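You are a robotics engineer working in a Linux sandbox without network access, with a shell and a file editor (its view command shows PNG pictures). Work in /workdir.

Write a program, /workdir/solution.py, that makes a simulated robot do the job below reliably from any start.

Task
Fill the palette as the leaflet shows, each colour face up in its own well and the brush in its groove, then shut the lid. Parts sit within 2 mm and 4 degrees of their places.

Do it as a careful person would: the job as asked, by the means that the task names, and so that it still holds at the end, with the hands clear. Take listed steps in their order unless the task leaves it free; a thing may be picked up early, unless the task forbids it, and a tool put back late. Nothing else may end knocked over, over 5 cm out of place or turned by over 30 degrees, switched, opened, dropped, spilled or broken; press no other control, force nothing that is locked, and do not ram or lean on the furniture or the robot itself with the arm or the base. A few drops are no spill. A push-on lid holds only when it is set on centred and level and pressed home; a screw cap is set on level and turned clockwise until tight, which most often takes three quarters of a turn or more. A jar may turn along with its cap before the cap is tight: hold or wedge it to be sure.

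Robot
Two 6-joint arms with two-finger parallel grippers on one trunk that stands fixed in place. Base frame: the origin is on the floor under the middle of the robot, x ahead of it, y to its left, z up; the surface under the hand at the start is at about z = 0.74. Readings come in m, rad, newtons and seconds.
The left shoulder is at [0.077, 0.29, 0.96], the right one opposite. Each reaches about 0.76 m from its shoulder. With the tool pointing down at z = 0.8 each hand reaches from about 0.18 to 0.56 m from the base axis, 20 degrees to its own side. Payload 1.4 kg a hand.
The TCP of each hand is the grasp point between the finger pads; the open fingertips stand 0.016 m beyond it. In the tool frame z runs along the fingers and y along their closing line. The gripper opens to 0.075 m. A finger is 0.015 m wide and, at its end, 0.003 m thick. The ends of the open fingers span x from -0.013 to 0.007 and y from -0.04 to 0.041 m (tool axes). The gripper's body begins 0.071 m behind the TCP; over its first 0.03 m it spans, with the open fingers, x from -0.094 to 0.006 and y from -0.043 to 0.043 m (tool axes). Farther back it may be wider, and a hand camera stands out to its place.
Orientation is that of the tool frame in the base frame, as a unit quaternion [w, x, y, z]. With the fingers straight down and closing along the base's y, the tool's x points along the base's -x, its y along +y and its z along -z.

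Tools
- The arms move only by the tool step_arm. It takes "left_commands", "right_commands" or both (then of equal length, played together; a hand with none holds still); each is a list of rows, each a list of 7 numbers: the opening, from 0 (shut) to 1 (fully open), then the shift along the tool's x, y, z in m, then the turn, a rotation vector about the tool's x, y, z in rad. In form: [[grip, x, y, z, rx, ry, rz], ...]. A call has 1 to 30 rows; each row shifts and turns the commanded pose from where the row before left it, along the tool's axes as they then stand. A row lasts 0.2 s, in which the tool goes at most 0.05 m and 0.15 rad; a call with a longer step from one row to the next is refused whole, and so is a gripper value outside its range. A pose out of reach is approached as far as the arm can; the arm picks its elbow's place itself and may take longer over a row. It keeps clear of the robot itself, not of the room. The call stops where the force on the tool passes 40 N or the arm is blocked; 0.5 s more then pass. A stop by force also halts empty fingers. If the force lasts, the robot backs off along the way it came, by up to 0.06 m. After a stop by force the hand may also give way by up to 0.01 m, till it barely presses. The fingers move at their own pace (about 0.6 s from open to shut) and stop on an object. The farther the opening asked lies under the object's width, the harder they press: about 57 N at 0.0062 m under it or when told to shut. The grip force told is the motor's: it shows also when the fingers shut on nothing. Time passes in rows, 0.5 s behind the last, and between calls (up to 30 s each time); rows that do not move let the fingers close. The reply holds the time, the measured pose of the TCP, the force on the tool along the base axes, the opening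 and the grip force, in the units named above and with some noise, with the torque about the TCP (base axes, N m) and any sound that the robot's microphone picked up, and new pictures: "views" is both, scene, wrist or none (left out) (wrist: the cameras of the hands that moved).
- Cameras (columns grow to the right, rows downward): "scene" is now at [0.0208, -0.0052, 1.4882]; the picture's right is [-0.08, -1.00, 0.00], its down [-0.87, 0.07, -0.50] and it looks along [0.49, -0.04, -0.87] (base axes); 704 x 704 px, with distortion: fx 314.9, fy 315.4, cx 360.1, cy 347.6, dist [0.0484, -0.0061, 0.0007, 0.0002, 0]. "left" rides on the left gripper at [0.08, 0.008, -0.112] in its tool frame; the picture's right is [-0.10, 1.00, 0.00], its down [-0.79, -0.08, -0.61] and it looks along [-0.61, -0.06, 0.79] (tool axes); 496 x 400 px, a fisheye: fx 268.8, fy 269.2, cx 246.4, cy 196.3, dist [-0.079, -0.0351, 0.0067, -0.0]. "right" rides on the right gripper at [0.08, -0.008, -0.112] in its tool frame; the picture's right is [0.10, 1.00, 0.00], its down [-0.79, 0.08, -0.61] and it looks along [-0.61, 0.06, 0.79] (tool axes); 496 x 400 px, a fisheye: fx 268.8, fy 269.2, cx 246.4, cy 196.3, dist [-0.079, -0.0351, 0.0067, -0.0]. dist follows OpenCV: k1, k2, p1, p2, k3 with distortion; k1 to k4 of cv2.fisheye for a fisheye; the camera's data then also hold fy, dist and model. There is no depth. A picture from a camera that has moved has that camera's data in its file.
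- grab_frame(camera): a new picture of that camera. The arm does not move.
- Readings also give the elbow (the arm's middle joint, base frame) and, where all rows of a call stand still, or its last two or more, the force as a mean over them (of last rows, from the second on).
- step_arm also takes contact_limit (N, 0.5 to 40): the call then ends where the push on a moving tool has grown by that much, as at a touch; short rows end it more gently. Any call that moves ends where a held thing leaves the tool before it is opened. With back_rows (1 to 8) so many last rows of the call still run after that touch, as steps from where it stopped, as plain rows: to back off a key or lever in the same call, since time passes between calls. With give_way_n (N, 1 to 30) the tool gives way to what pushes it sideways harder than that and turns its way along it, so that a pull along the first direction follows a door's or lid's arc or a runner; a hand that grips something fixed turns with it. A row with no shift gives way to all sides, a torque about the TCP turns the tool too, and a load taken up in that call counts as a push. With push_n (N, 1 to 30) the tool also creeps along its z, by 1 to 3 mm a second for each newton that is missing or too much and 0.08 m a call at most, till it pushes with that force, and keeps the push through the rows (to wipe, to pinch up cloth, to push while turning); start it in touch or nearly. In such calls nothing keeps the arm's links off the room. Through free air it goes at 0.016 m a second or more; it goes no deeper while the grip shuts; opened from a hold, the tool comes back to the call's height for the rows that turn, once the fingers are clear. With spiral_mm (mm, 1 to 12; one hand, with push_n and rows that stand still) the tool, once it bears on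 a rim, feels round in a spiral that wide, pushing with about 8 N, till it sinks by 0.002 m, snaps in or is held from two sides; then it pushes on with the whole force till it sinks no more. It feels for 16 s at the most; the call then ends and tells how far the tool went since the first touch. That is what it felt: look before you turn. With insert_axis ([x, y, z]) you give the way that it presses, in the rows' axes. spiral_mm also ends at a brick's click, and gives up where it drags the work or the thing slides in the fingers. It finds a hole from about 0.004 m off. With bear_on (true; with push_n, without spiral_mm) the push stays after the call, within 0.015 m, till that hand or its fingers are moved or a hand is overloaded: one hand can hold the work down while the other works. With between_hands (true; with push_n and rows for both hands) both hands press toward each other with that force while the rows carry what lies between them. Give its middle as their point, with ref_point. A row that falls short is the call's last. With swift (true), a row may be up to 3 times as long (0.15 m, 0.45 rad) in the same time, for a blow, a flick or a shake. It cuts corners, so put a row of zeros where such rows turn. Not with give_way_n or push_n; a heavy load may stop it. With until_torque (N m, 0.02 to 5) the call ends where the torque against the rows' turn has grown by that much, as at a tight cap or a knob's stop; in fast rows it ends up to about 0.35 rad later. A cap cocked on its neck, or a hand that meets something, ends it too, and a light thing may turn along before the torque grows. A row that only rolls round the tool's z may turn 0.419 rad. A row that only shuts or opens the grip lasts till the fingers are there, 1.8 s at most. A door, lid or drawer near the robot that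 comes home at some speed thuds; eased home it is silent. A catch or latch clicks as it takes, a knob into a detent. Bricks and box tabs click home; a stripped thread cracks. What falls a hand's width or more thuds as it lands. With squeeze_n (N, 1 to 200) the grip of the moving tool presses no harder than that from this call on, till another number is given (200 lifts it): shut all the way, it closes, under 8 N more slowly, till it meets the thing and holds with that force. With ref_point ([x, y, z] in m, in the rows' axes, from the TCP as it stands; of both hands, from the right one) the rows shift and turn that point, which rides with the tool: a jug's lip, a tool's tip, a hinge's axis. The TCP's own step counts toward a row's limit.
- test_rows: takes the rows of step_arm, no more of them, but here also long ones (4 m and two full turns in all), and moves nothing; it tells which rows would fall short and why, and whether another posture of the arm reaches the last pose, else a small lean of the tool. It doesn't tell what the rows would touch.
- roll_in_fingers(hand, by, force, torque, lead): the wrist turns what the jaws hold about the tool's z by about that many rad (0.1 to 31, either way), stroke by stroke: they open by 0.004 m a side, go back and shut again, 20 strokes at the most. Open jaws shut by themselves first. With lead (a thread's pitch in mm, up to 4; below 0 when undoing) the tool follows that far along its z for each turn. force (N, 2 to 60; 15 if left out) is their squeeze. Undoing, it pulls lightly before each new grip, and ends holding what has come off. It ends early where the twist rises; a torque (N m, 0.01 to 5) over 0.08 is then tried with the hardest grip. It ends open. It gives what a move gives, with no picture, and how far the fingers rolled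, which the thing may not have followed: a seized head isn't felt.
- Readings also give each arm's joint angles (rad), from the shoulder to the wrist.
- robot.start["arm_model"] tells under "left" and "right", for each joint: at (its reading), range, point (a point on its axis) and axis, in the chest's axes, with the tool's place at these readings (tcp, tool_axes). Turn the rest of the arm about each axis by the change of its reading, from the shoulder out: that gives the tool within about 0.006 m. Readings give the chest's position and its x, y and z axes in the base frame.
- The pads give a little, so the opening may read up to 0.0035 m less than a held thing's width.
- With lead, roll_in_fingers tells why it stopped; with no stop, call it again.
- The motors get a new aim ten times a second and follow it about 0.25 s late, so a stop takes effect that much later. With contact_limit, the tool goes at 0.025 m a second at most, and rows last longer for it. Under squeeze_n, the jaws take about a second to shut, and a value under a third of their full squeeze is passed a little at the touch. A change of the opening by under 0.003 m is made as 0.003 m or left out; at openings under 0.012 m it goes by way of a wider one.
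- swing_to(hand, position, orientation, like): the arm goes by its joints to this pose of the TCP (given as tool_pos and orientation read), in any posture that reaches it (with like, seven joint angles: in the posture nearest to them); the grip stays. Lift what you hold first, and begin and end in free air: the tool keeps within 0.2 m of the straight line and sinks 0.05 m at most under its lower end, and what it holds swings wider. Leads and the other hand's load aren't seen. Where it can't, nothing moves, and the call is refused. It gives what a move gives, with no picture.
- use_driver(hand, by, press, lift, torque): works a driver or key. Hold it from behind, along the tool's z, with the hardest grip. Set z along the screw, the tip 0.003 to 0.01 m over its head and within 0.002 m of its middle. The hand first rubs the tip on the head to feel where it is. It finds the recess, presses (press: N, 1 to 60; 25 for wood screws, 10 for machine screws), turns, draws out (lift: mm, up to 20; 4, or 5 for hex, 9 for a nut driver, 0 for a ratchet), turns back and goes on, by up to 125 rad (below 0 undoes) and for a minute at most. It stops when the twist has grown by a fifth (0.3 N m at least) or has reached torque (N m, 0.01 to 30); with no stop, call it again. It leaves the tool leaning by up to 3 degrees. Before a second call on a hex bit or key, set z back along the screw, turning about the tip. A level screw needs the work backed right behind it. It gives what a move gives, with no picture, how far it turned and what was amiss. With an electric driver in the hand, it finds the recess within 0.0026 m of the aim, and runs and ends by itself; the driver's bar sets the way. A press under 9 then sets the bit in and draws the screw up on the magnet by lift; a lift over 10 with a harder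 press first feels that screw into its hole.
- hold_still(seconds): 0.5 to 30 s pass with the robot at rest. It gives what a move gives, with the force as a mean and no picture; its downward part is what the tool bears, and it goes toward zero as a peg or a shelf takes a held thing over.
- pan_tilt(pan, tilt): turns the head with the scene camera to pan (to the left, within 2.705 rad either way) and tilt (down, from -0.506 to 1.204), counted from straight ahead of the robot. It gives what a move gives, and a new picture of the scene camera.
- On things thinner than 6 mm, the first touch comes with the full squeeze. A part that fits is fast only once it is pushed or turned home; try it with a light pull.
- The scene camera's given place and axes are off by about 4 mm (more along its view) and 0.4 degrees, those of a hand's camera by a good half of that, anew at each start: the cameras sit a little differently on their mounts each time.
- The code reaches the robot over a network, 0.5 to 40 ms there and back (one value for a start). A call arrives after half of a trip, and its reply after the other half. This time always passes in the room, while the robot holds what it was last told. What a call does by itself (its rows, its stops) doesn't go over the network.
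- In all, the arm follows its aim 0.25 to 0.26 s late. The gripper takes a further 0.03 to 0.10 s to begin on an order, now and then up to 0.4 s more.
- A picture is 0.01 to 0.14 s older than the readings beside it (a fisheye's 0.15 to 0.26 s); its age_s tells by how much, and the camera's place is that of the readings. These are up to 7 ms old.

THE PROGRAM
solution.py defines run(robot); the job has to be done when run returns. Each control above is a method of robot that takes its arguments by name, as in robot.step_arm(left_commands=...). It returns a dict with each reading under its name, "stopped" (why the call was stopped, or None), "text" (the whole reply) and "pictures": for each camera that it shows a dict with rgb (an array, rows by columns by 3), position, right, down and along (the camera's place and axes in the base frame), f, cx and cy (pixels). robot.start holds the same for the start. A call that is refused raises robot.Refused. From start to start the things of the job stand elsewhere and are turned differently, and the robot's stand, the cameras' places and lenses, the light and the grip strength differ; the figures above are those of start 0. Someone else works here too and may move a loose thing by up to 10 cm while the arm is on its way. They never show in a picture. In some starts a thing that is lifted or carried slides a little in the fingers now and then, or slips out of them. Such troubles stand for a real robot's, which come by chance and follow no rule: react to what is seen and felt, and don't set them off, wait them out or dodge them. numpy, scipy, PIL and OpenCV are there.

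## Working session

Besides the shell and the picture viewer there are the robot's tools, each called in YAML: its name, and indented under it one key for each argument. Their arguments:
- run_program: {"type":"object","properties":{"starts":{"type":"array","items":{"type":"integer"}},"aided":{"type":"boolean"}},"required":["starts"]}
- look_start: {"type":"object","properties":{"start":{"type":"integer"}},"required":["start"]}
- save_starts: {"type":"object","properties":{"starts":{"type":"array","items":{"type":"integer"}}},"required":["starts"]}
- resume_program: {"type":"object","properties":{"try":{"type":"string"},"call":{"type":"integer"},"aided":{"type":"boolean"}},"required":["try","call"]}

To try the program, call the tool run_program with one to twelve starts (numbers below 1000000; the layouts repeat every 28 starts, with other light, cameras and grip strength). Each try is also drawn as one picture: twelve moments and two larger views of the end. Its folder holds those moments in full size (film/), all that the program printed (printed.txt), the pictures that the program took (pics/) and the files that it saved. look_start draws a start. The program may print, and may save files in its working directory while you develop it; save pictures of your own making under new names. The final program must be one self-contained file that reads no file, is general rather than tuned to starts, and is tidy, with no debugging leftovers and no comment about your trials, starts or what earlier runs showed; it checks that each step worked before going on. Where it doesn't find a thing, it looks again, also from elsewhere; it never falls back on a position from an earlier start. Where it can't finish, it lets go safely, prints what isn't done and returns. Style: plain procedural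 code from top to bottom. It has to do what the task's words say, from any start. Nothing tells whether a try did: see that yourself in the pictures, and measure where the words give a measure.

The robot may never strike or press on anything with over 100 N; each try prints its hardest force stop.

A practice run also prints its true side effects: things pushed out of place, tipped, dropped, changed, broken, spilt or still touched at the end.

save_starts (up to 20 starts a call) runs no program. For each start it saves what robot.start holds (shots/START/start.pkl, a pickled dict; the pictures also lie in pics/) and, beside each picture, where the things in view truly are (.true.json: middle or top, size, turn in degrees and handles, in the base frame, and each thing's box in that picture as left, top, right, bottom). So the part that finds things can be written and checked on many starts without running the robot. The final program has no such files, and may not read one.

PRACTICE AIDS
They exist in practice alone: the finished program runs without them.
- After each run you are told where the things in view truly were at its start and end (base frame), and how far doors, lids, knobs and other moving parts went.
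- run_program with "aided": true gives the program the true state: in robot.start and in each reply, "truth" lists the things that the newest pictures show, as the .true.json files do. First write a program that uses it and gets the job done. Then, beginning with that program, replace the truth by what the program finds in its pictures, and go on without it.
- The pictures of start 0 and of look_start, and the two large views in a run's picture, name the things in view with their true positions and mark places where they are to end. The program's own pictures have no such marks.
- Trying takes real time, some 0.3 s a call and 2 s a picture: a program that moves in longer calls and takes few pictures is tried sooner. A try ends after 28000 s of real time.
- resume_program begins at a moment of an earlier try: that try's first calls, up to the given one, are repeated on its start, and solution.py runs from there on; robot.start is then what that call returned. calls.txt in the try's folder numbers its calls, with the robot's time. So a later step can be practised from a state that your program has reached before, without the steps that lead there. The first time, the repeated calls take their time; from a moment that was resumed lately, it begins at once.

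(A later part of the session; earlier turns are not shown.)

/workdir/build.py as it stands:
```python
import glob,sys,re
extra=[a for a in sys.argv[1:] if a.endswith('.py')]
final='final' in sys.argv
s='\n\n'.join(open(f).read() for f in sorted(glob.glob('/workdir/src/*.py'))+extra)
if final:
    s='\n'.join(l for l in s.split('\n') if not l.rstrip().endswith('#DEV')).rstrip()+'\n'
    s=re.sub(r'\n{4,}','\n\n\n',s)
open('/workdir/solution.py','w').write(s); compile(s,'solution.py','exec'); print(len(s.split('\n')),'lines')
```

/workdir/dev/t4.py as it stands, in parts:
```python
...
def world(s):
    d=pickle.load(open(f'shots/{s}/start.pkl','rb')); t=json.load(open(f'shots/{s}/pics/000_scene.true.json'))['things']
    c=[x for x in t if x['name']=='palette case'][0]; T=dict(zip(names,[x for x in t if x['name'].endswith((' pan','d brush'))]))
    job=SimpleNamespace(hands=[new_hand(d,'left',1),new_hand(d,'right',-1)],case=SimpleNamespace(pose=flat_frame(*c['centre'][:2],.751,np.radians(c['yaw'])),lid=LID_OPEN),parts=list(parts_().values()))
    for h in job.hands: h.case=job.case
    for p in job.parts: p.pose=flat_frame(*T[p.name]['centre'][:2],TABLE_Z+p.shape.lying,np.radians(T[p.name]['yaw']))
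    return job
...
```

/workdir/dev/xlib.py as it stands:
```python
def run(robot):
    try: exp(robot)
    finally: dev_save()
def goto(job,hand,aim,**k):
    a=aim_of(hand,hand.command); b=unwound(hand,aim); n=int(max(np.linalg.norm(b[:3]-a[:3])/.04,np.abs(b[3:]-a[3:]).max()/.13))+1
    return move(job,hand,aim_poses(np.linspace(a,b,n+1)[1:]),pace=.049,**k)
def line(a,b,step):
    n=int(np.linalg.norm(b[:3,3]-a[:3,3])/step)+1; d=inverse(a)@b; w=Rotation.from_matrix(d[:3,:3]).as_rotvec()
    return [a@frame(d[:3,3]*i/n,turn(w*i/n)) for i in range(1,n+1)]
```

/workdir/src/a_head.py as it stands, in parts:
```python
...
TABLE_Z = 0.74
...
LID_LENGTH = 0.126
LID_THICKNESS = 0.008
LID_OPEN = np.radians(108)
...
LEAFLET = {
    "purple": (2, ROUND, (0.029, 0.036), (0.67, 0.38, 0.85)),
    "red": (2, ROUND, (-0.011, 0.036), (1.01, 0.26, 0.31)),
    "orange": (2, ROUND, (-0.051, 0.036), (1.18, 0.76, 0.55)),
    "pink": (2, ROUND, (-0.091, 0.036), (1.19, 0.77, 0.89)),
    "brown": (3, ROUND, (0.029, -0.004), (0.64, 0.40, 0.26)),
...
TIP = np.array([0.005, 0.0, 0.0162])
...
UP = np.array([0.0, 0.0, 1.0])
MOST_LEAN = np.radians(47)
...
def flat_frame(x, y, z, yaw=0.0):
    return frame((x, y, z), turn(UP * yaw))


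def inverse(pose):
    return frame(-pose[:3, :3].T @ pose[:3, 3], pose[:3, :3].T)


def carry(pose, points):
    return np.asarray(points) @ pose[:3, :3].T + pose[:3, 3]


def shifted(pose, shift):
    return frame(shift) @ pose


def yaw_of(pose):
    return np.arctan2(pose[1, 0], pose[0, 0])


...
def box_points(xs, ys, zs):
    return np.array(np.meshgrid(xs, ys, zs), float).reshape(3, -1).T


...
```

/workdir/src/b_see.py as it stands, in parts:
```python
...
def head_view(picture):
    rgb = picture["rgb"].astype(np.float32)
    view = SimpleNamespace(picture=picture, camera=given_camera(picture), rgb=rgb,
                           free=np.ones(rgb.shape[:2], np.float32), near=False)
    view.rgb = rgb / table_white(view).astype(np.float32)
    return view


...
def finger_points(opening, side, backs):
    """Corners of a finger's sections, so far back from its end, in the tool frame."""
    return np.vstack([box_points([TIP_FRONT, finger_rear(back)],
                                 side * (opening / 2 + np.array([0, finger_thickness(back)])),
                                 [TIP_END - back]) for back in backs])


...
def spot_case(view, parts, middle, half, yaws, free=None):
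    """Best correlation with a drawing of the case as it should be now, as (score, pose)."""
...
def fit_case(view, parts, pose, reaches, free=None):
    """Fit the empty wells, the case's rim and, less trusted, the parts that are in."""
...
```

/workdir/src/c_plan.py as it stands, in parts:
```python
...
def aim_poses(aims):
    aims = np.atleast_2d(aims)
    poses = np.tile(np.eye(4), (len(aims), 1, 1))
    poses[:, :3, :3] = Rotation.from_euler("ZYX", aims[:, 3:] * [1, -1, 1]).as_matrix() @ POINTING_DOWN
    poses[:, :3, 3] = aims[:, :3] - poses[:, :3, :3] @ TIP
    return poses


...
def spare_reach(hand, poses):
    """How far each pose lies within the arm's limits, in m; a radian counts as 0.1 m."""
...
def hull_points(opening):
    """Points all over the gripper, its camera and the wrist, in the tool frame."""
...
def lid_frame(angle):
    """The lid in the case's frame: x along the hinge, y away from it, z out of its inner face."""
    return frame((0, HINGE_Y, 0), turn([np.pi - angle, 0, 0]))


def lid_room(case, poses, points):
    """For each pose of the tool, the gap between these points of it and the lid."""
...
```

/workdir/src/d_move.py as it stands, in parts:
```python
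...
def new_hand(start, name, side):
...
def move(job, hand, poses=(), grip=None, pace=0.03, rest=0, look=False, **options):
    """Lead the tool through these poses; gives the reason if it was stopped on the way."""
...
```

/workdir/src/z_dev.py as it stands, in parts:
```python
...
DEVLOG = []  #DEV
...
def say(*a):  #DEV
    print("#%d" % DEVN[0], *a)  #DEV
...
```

```bash
cd /workdir && cat >> src/c_plan.py <<'E'


def plan_lid_push(hand, case, along):
    """Aims by which the shut fingers lead the lid down from behind, as (cost, aims).

    They bear on it near its free edge, so far along the hinge.
    """
    points = np.vstack([hull_points(0), *(finger_points(0, side, np.arange(0, 0.08, 0.004)) for side in (-1, 1))])
    gaps, leans, _ = box_points(np.arange(0.002, 0.06, 0.003), np.radians(np.arange(0, 61, 5)), [0]).T
    total, path = 0.0, []
    for angle in np.linspace(case.lid, 0, 13):
        lid = SimpleNamespace(pose=case.pose, lid=angle)
        tips = carry(case.pose @ lid_frame(angle), np.c_[0 * gaps + along, 0 * gaps + LID_LENGTH - 0.018,
                                                         -LID_THICKNESS - gaps])
        outward = np.arctan2(*(tips - hand.shoulder).T[1::-1])
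        aims = np.c_[tips, outward, leans, 0 * leans]
        poses = aim_poses(aims)
        spare = np.minimum(spare_reach(hand, poses), spare_reach(hand, shifted(poses, 0.03 * UP)))
        costs = gaps / 0.03 + leans ** 2 + (np.maximum(0.035 - spare, 0) / 0.015) ** 2
        too_low = (leans > MOST_LEAN) & (tips[:, 2] < TABLE_Z + 0.07)
        costs[(lid_room(lid, poses, points) < 0.0005) | (spare < 0) | too_low] = np.inf
        total += costs.min()
        path.append(aims[costs.argmin()])
    return total, np.array(path)
E
cat > dev/t5.py <<'E'
from t4 import *
for s in range(28):
    job=world(s); t0=time.time()
    r=[(*plan_lid_push(h,job.case,a),h.name,a) for h in job.hands for a in (-.09,-.045,0,.045,.09)]
    c,A,n,a=min(r,key=lambda x:x[0]); print(s,n,a,'%.1f'%c,np.degrees(A[:,4]).round(),A[0,:3].round(3),'mid',[round(x[0],1) for x in r if x[3]==0],'%.1f'%(time.time()-t0))
E
python dev/t5.py
cat > dev/x7.py <<'E'
def exp(robot):
    job=SimpleNamespace(robot=robot); L=new_hand(robot.start,'left',1); R=new_hand(robot.start,'right',-1)
    P={n:SimpleNamespace(name=n,step=v[0],shape=v[1],well=v[2],colour=v[3],placed=False) for n,v in LEAFLET.items()}; parts=list(P.values())
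    goto(job,R,[.25,-.45,.93,-.5,0,0]); goto(job,L,[.25,.45,.93,.5,0,0])
    v=head_view(robot.pan_tilt(pan=0.,tilt=1.0)['pictures']['scene'])
    sc,pose=spot_case(v,parts,(.45,0,.751),(.25,.4),np.radians(np.arange(0,360,5))); C,sh=fit_case(v,parts,pose,(3,2,1.5)); C=flat_frame(*C[:2,3],.751,yaw_of(C))
    case=SimpleNamespace(pose=C,lid=LID_OPEN)
    c,A,h,a=min([(*plan_lid_push(h,case,a),h,a) for h in (L,R) for a in (0,)],key=lambda x:x[0])
    def tr(tag):
        t=robot.grab_frame(camera=h.name)['truth']; t=t['things'] if isinstance(t,dict) else t
        d={x['name']:x for x in t}; c=d.get('palette case',{})
        say(tag,'lid',d.get('palette lid',{}).get('now'),'case',c.get('centre'),c.get('yaw'),c.get('tilt'),'F',h.force,'tip',(carry(inverse(C)@h.reading,TIP)*1000).round(1))
    back=C[:3,1]*.025
    goto(job,h,[.33,.1*h.side,.91,A[0,3],A[0,4],0],grip=0,look=True)
    goto(job,h,A[0]+np.r_[back+UP*.045,0,0,0],look=True); tr('above')
    goto(job,h,A[0]+np.r_[back,0,0,0],look=True); tr('behind')
    for i,aim in enumerate(A):
        move(job,h,aim_poses(aim),pace=.01,look=i%3==0); tr('arc %d'%(108-9*i))
    p=carry(C,[0,-.048,.012]); goto(job,h,[*p,*A[-1,3:]],look=True); tr('over')
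    for n in range(14):
        move(job,h,[shifted(h.command,-UP*.004)],rest=2); say(n,h.force,(carry(inverse(C)@h.reading,TIP)*1000).round(1))
        if 'click' in DEVLOG[-1]['text'] or h.force[2]>30: break
    tr('pressed')
    move(job,h,[shifted(h.command,UP*(.06+.004*n))],look=True); tr('up')
    goto(job,h,[.36,C[1,3],.85,0,.15,0],look=True,grip=.075); tr('back')
    goto(job,h,[.25,.45*h.side,.93,.5*h.side,0,0]); robot.grab_frame(camera='scene')
E
python build.py dev/xlib.py dev/x7.py
```

```text
0 left -0.09 2.2 [ 5. 10. 10. 10.  5.  5.  5.  5.  5.  0.  0.  0.  0.] [0.462 0.127 0.847] mid [np.float64(4.2), np.float64(6.6)] 0.4
1 left -0.09 4.7 [35. 30. 25. 20. 20. 15. 10. 10.  5.  5.  0.  0.  0.] [0.592 0.086 0.841] mid [np.float64(7.4), np.float64(7.0)] 0.4
2 left -0.09 3.2 [20. 15.  5. 15.  5. 10.  5.  5. 10.  5.  5.  5.  5.] [0.394 0.135 0.846] mid [np.float64(3.9), np.float64(7.4)] 0.4
3 left -0.045 3.8 [25. 10. 20. 10. 15.  5. 10. 10. 15. 10. 10. 10. 10.] [0.402 0.196 0.846] mid [np.float64(3.8), np.float64(10.6)] 0.4
4 right 0.09 9.8 [50. 50. 40. 35. 35. 30. 25. 20. 15. 15. 10. 10. 10.] [ 0.714 -0.149  0.835] mid [np.float64(inf), np.float64(14.7)] 0.4
5 right 0.045 2.0 [5. 5. 5. 5. 0. 0. 0. 0. 0. 0. 0. 0. 0.] [ 0.453 -0.246  0.847] mid [np.float64(inf), np.float64(2.2)] 0.4
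6 left -0.09 2.8 [20. 15. 15. 10. 10.  5.  5.  0.  0.  0.  0.  0.  0.] [0.553 0.185 0.845] mid [np.float64(4.1), np.float64(12.3)] 0.4
7 left -0.09 5.3 [35. 30. 30. 25. 20. 20. 15. 10. 10.  5.  5.  0.  0.] [0.608 0.087 0.841] mid [np.float64(8.7), np.float64(8.3)] 0.4
8 left -0.09 2.2 [10.  5.  5. 15.  5.  5. 15. 10.  5.  0.  0.  0.  0.] [0.413 0.169 0.848] mid [np.float64(2.8), np.float64(9.1)] 0.4
9 right 0.09 2.4 [10. 10. 10. 10. 10. 10.  5.  5.  5.  0.  0.  0.  0.] [ 0.523 -0.241  0.846] mid [np.float64(inf), np.float64(4.6)] 0.4
10 left -0.09 3.4 [20. 25.  5. 20. 10. 15.  5.  5. 10.  5.  5.  5.  5.] [0.386 0.138 0.846] mid [np.float64(3.9), np.float64(7.5)] 0.4
11 left -0.09 3.0 [20. 15. 15. 15. 15. 10. 10. 10.  5.  5.  5.  0.  0.] [0.552 0.214 0.846] mid [np.float64(6.3), np.float64(inf)] 0.4
12 left -0.09 2.4 [10. 20. 10. 10. 10. 15. 10. 10. 10. 10. 10. 10. 10.] [0.474 0.131 0.847] mid [np.float64(5.3), np.float64(10.8)] 0.4
13 right 0.09 3.9 [15. 10. 15. 15. 20. 15. 25. 20. 20. 20. 20. 20. 20.] [ 0.489 -0.174  0.846] mid [np.float64(inf), np.float64(6.4)] 0.4
14 right 0.09 2.5 [15. 10. 10. 10. 10.  5.  5.  0.  0.  0.  0.  0.  0.] [ 0.52  -0.157  0.846] mid [np.float64(8.4), np.float64(4.3)] 0.4
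15 right 0.045 2.0 [ 0.  0.  0.  0. 15. 10.  5.  0.  0.  0.  0.  0.  0.] [ 0.422 -0.288  0.847] mid [np.float64(inf), np.float64(2.0)] 0.4
16 left -0.045 3.5 [20. 10. 20. 20. 10. 15.  5.  5. 15.  5.  0.  0.  0.] [0.365 0.172 0.846] mid [np.float64(3.5), np.float64(6.6)] 0.4
17 right 0.045 3.0 [15. 10. 10. 10. 15.  5.  5. 15. 10.  5.  5.  5.  5.] [ 0.441 -0.229  0.846] mid [np.float64(inf), np.float64(3.3)] 0.4
18 right 0.09 2.1 [5. 5. 5. 5. 5. 5. 0. 0. 0. 0. 0. 0. 0.] [ 0.483 -0.216  0.847] mid [np.float64(inf), np.float64(3.3)] 0.5
19 right 0.09 3.2 [20. 20. 20. 15. 15. 15. 10. 10. 10.  5.  5.  5.  5.] [ 0.533 -0.118  0.846] mid [np.float64(10.0), np.float64(6.8)] 0.4
20 right 0.09 2.5 [15. 15. 10. 10. 10.  5.  5.  0.  0.  0.  0.  0.  0.] [ 0.523 -0.137  0.846] mid [np.float64(6.1), np.float64(3.9)] 0.4
21 left -0.09 2.1 [10. 10. 10. 10.  5. 10.  5.  5.  5.  5.  5.  0.  0.] [0.48  0.19  0.847] mid [np.float64(4.1), np.float64(inf)] 0.4
22 left -0.09 2.8 [15. 10. 20. 10. 10. 10. 20. 10. 10. 10. 10. 10. 10.] [0.444 0.127 0.847] mid [np.float64(4.6), np.float64(8.8)] 0.4
23 left -0.09 2.8 [20. 15. 15. 10. 10. 10.  5.  5.  5.  0.  0.  0.  0.] [0.52  0.116 0.846] mid [np.float64(5.5), np.float64(6.6)] 0.4
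24 left -0.045 2.3 [ 5. 10.  5. 15.  5.  5. 15. 10.  5.  5.  0.  0.  0.] [0.437 0.18  0.847] mid [np.float64(2.5), np.float64(9.9)] 0.4
25 left -0.09 5.1 [35. 30. 30. 25. 25. 20. 20. 20. 15. 15. 10. 10. 10.] [0.602 0.112 0.843] mid [np.float64(10.6), np.float64(inf)] 0.5
26 right 0.09 5.6 [40. 35. 30. 25. 20. 20. 15. 10. 10.  5.  5.  0.  0.] [ 0.657 -0.242  0.839] mid [np.float64(inf), np.float64(8.6)] 0.5
27 left 0 2.4 [ 5. 10. 10. 15. 10. 10. 15. 10.  5.  5.  5.  5.  5.] [0.442 0.156 0.847] mid [np.float64(2.4), np.float64(6.6)] 0.4
845 lines
```

run_program:
  starts: [1,16]
  aided: true

```text
start 1: the program ran to its end; ended at 53 s after 52 calls; force stops 0; side effects: none; picture: runs/014_start1/film.png
truly, at the start (base frame, m): palette case middle [0.466, -0.015, 0.745], turned -85.0 degrees; round colour pan middle [0.418, 0.297, 0.748], turned -88.0 degrees; round colour pan middle [0.497, -0.292, 0.748], turned -90.0 degrees; round colour pan middle [0.488, 0.231, 0.748], turned -88.0 degrees; round colour pan middle [0.423, 0.161, 0.748], turned -88.0 degrees; round colour pan middle [0.42, 0.229, 0.748], turned -88.0 degrees; round colour pan middle [0.486, 0.299, 0.748], turned -88.0 degrees; round colour pan middle [0.497, -0.225, 0.748], turned -90.0 degrees; round colour pan middle [0.491, 0.163, 0.748], turned -88.0 degrees; oblong powder pan middle [0.428, -0.395, 0.748], turned -90.0 degrees; oblong powder pan middle [0.497, -0.38, 0.748], turned -90.0 degrees; double-ended brush middle [0.427, -0.267, 0.756], turned -90.0 degrees; pressed pan tray middle [0.454, 0.23, 0.745], turned -88.0 degrees; palette lid middle [0.557, -0.007, 0.81], turned to 108.4 degrees (shut 0.0, open 108.0); pan and brush tray middle [0.463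, -0.31, 0.748], turned -90.0 degrees; face cloth middle [0.496, 0.466, 0.758], its own corners [[0.594, 0.554, 0.756], [0.405, 0.555, 0.747], [0.396, 0.403, 0.747], [0.594, 0.376, 0.751]], 39% lying open
truly, at the end (base frame, m): palette case middle [0.466, -0.015, 0.745], turned -85.0 degrees; round colour pan middle [0.418, 0.297, 0.748], turned -88.0 degrees; round colour pan middle [0.497, -0.292, 0.748], turned -90.0 degrees; round colour pan middle [0.488, 0.231, 0.748], turned -88.0 degrees; round colour pan middle [0.423, 0.161, 0.748], turned -88.0 degrees; round colour pan middle [0.42, 0.229, 0.748], turned -88.0 degrees; round colour pan middle [0.486, 0.299, 0.748], turned -88.0 degrees; round colour pan middle [0.497, -0.225, 0.748], turned -90.0 degrees; round colour pan middle [0.491, 0.163, 0.748], turned -88.0 degrees; oblong powder pan middle [0.428, -0.395, 0.748], turned -90.0 degrees; oblong powder pan middle [0.497, -0.38, 0.748], turned -90.0 degrees; double-ended brush middle [0.427, -0.267, 0.756], turned -90.0 degrees; face cloth middle [0.496, 0.466, 0.758], its own corners [[0.594, 0.554, 0.756], [0.405, 0.555, 0.747], [0.396, 0.403, 0.747], [0.594, 0.376, 0.751]], 39% lying open; face cloth tray middle [0.495, 0.465, 0.76], turned -90.0 degrees; pan and brush tray middle [0.463, -0.31, 0.748], turned -90.0 degrees; pressed pan tray middle [0.454, 0.23, 0.745], turned -88.0 degrees
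truly, parts that move: palette lid turns from 0 (shut) to 108 (open) degrees: 108.4 at the start, -0 to 108.4 on the way, -0 at the end
#2 above lid 108.4 case [0.466, -0.015, 0.745] -85.0 0 F [-7.  -4.4 -1.2] tip [  0.9 171.  127.5]
#3 behind lid 108.4 case [0.466, -0.015, 0.745] -85.0 0 F [2.4 1.6 1.6] tip [ -1.1 173.4  84.3]
#4 arc 108 lid 104.3 case [0.466, -0.015, 0.745] -85.0 0 F [3.5 0.9 0.3] tip [  0.6 151.9  84.7]
#4 arc 99 lid 96.8 case [0.466, -0.015, 0.745] -85.0 0 F [-5.1 -3.5 -1.7] tip [ -0.3 118.4  98.3]
#4 arc 90 lid 87.5 case [0.466, -0.015, 0.745] -85.0 0 F [ 1.3  0.2 -0.9] tip [  2.3  89.6 104.1]
#5 arc 81 lid 80.3 case [0.466, -0.015, 0.745] -85.0 0 F [-0.6  0.1 -0.8] tip [  1.1  66.  107.5]
#5 arc 72 lid 72.0 case [0.466, -0.015, 0.745] -85.0 0 F [ 8.9  5.5 -0.6] tip [  1.4  46.5 106.1]
#5 arc 63 lid 66.1 case [0.466, -0.015, 0.745] -85.0 0 F [-3.3 -2.1  0.1] tip [  0.8  27.8 106.3]
#6 arc 54 lid 57.4 case [0.466, -0.015, 0.745] -85.0 0 F [-2.4 -1.5 -0.3] tip [ 0.8 13.  98.4]
#6 arc 45 lid 46.4 case [0.466, -0.015, 0.745] -85.0 0 F [6.4 4.  0.6] tip [ 1.6 -4.4 86.9]
#6 arc 36 lid 3.2 case [0.466, -0.015, 0.745] -85.0 0 F [3.  2.3 0.2] tip [  3.  -20.5  66.6]
#7 arc 27 lid 2.6 case [0.466, -0.015, 0.745] -85.0 0 F [-2.1 -1.6 -0.4] tip [  0.9 -27.9  59.8]
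#7 arc 18 lid 2.6 case [0.466, -0.015, 0.745] -85.0 0 F [2.5 2.1 0.9] tip [  0.9 -37.6  42.2]
#7 arc 9 lid 2.6 case [0.466, -0.015, 0.745] -85.0 0 F [ 3.1  2.7 -0.1] tip [  0.8 -43.1  25.4]
#8 arc 0 lid 2.6 case [0.466, -0.015, 0.745] -85.0 0 F [-2.5 -2.2  0.8] tip [ -1.2 -41.9  16.4]
#9 over lid 2.4 case [0.466, -0.015, 0.745] -85.0 0 F [2.8 1.  1.7] tip [ -1.6 -42.1  16.3]
#9 0 [2.1 1.4 1.8] [ -1.6 -42.1  15.9]
#9 1 [2.2 0.8 3.1] [ -1.9 -42.3  15.4]
#9 2 [1.8 0.3 4.8] [ -1.8 -42.3  15. ]
#9 3 [0.9 0.3 7.1] [ -1.9 -42.4  14.6]
#9 4 [ 0.1 -0.9  7.5] [ -1.8 -42.3  14.2]
#9 5 [ 0.  -0.6  8.6] [ -1.9 -42.5  13.8]
#9 6 [-0.4 -0.6  9.7] [ -1.9 -42.5  13.1]
#9 7 [-1.2 -1.7 11.5] [ -2.  -42.6  12.9]
   ! 45.8 right None ['heard: click']
#9 8 [-1.3 -1.1  9.6] [ -1.9 -42.7  11.2]
#9 pressed lid 0.6 case [0.466, -0.015, 0.745] -85.0 0 F [-1.3 -1.1  9.6] tip [ -1.9 -42.7  11.2]
#10 up lid -0.0 case [0.466, -0.015, 0.745] -85.0 0 F [-1.  -0.2 -0.5] tip [  2.1 -47.5  65. ]
#11 back lid -0.0 case [0.466, -0.015, 0.745] -85.0 0 F [ 2.3  2.  -0.3] tip [  -9.1 -110.4   97.3]

start 16: the program ran to its end; ended at 47 s after 51 calls; force stops 0; side effects: none; picture: runs/014_start16/film.png
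truly, at the start (base frame, m): palette case middle [0.428, 0.06, 0.745], turned 9.0 degrees; round colour pan middle [0.434, 0.389, 0.748], turned -88.0 degrees; round colour pan middle [0.49, -0.179, 0.748], turned -83.0 degrees; round colour pan middle [0.504, 0.323, 0.748], turned -88.0 degrees; round colour pan middle [0.438, 0.253, 0.748], turned -88.0 degrees; round colour pan middle [0.436, 0.321, 0.748], turned -88.0 degrees; round colour pan middle [0.502, 0.391, 0.748], turned -88.0 degrees; round colour pan middle [0.482, -0.113, 0.748], turned -83.0 degrees; round colour pan middle [0.506, 0.255, 0.748], turned -88.0 degrees; oblong powder pan middle [0.435, -0.29, 0.748], turned -83.0 degrees; oblong powder pan middle [0.501, -0.266, 0.748], turned -83.0 degrees; double-ended brush middle [0.417, -0.163, 0.756], turned -83.0 degrees; palette lid middle [0.414, 0.15, 0.81], turned to 108.7 degrees (shut 0.0, open 108.0); pressed pan tray middle [0.47, 0.322, 0.745], turned -88.0 degrees; pan and brush tray middle [0.459, -0.201, 0.748], turned -83.0 degrees; face cloth middle [0.496, 0.566, 0.758], its own corners [[0.594, 0.654, 0.756], [0.405, 0.655, 0.747], [0.396, 0.503, 0.747], [0.594, 0.476, 0.751]], 39% lying open
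truly, at the end (base frame, m): palette case middle [0.428, 0.06, 0.745], turned 9.0 degrees; round colour pan middle [0.434, 0.389, 0.748], turned -88.0 degrees; round colour pan middle [0.49, -0.179, 0.748], turned -83.0 degrees; round colour pan middle [0.504, 0.323, 0.748], turned -88.0 degrees; round colour pan middle [0.438, 0.253, 0.748], turned -88.0 degrees; round colour pan middle [0.436, 0.321, 0.748], turned -88.0 degrees; round colour pan middle [0.502, 0.391, 0.748], turned -88.0 degrees; round colour pan middle [0.482, -0.113, 0.748], turned -83.0 degrees; round colour pan middle [0.506, 0.255, 0.748], turned -88.0 degrees; oblong powder pan middle [0.435, -0.29, 0.748], turned -83.0 degrees; oblong powder pan middle [0.501, -0.266, 0.748], turned -83.0 degrees; double-ended brush middle [0.417, -0.163, 0.756], turned -83.0 degrees; pressed pan tray middle [0.47, 0.322, 0.745], turned -88.0 degrees; face cloth middle [0.496, 0.566, 0.758], its own corners [[0.594, 0.654, 0.756], [0.405, 0.655, 0.747], [0.396, 0.503, 0.747], [0.594, 0.476, 0.751]], 39% lying open; face cloth tray middle [0.495, 0.565, 0.76], turned -90.0 degrees; pan and brush tray middle [0.459, -0.201, 0.748], turned -83.0 degrees
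truly, parts that move: palette lid turns from 0 (shut) to 108 (open) degrees: 108.7 at the start, -0 to 108.7 on the way, -0 at the end
#2 above lid 108.7 case [0.428, 0.06, 0.745] 9.0 0 F [-1.3  0.8 -0.9] tip [ -2.  146.2 141.2]
#3 behind lid 108.7 case [0.428, 0.06, 0.745] 9.0 0 F [-0.8  0.8  1.3] tip [ -0.2 145.1  97.9]
#4 arc 108 lid 108.5 case [0.428, 0.06, 0.745] 9.0 0 F [-2.3  0.7  0. ] tip [ -0.4 120.3  97.4]
#4 arc 99 lid 101.2 case [0.428, 0.06, 0.745] 9.0 0 F [-2.6  1.5  0.1] tip [ -0.8 104.3 103.9]
#4 arc 90 lid 92.0 case [0.428, 0.06, 0.745] 9.0 0 F [-6.4  4.5 -0.4] tip [ -1.3  86.9 109.8]
#5 arc 81 lid 83.1 case [0.428, 0.06, 0.745] 9.0 0 F [ 1.9 -0.3  0.2] tip [  1.5  63.  108.3]
#5 arc 72 lid 74.4 case [0.428, 0.06, 0.745] 9.0 0 F [-7.6  4.3 -1.4] tip [  1.6  46.  108.3]
#5 arc 63 lid 65.9 case [0.428, 0.06, 0.745] 9.0 0 F [ 2.  -1.5  0.1] tip [ -0.   27.5 100. ]
#6 arc 54 lid 56.7 case [0.428, 0.06, 0.745] 9.0 0 F [-1.8  1.2 -0.3] tip [ 2.3  9.1 97. ]
#6 arc 45 lid 48.5 case [0.428, 0.06, 0.745] 9.0 0 F [-2.7  2.8 -0.3] tip [ 0.2 -3.7 86.9]
#6 arc 36 lid 19.4 case [0.428, 0.06, 0.745] 9.0 0 F [ 6.7 -4.2 -0.2] tip [  1.1 -14.5  68.6]
#7 arc 27 lid 2.6 case [0.428, 0.06, 0.745] 9.0 0 F [-1.9  1.3  0.3] tip [ -0.1 -25.9  60. ]
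#7 arc 18 lid 2.6 case [0.428, 0.06, 0.745] 9.0 0 F [-1.3  1.  -0.3] tip [ -0.9 -34.4  44.7]
#7 arc 9 lid 2.6 case [0.428, 0.06, 0.745] 9.0 0 F [-3.2  2.9  0.2] tip [ -1.1 -40.4  27.3]
#8 arc 0 lid 2.3 case [0.428, 0.06, 0.745] 9.0 0 F [-1.1  1.4  2. ] tip [  0.3 -44.7  14.2]
#9 over lid 2.5 case [0.428, 0.06, 0.745] 9.0 0 F [-1.9  2.2  0.8] tip [  0.2 -45.6  14.7]
#9 0 [-0.6  2.1  2.1] [  0.2 -45.7  14.3]
#9 1 [-0.1  2.2  2.7] [  0.6 -45.7  13.8]
#9 2 [-0.5  1.5  4. ] [  0.4 -45.9  13.4]
#9 3 [-1.5  2.4  5.7] [  0.4 -45.6  13. ]
#9 4 [0.2 1.1 6. ] [  0.3 -45.7  12.5]
#9 5 [-1.2  2.1  7.7] [  0.3 -45.8  11.9]
#9 6 [-0.2  0.5  8.7] [  0.3 -45.8  11.2]
   ! 40.9 left None ['heard: click']
#9 7 [-2.1  2.  10.1] [  0.4 -46.3   8.8]
#9 pressed lid -0.0 case [0.428, 0.06, 0.745] 9.0 0 F [-2.1  2.  10.1] tip [  0.4 -46.3   8.8]
#10 up lid -0.0 case [0.428, 0.06, 0.745] 9.0 0 F [-1.2  1.  -0.5] tip [ -0.9 -48.   67.3]
#11 back lid -0.0 case [0.428, 0.06, 0.745] 9.0 0 F [ 0.   0.6 -0.8] tip [-67.    9.   97.5]
```

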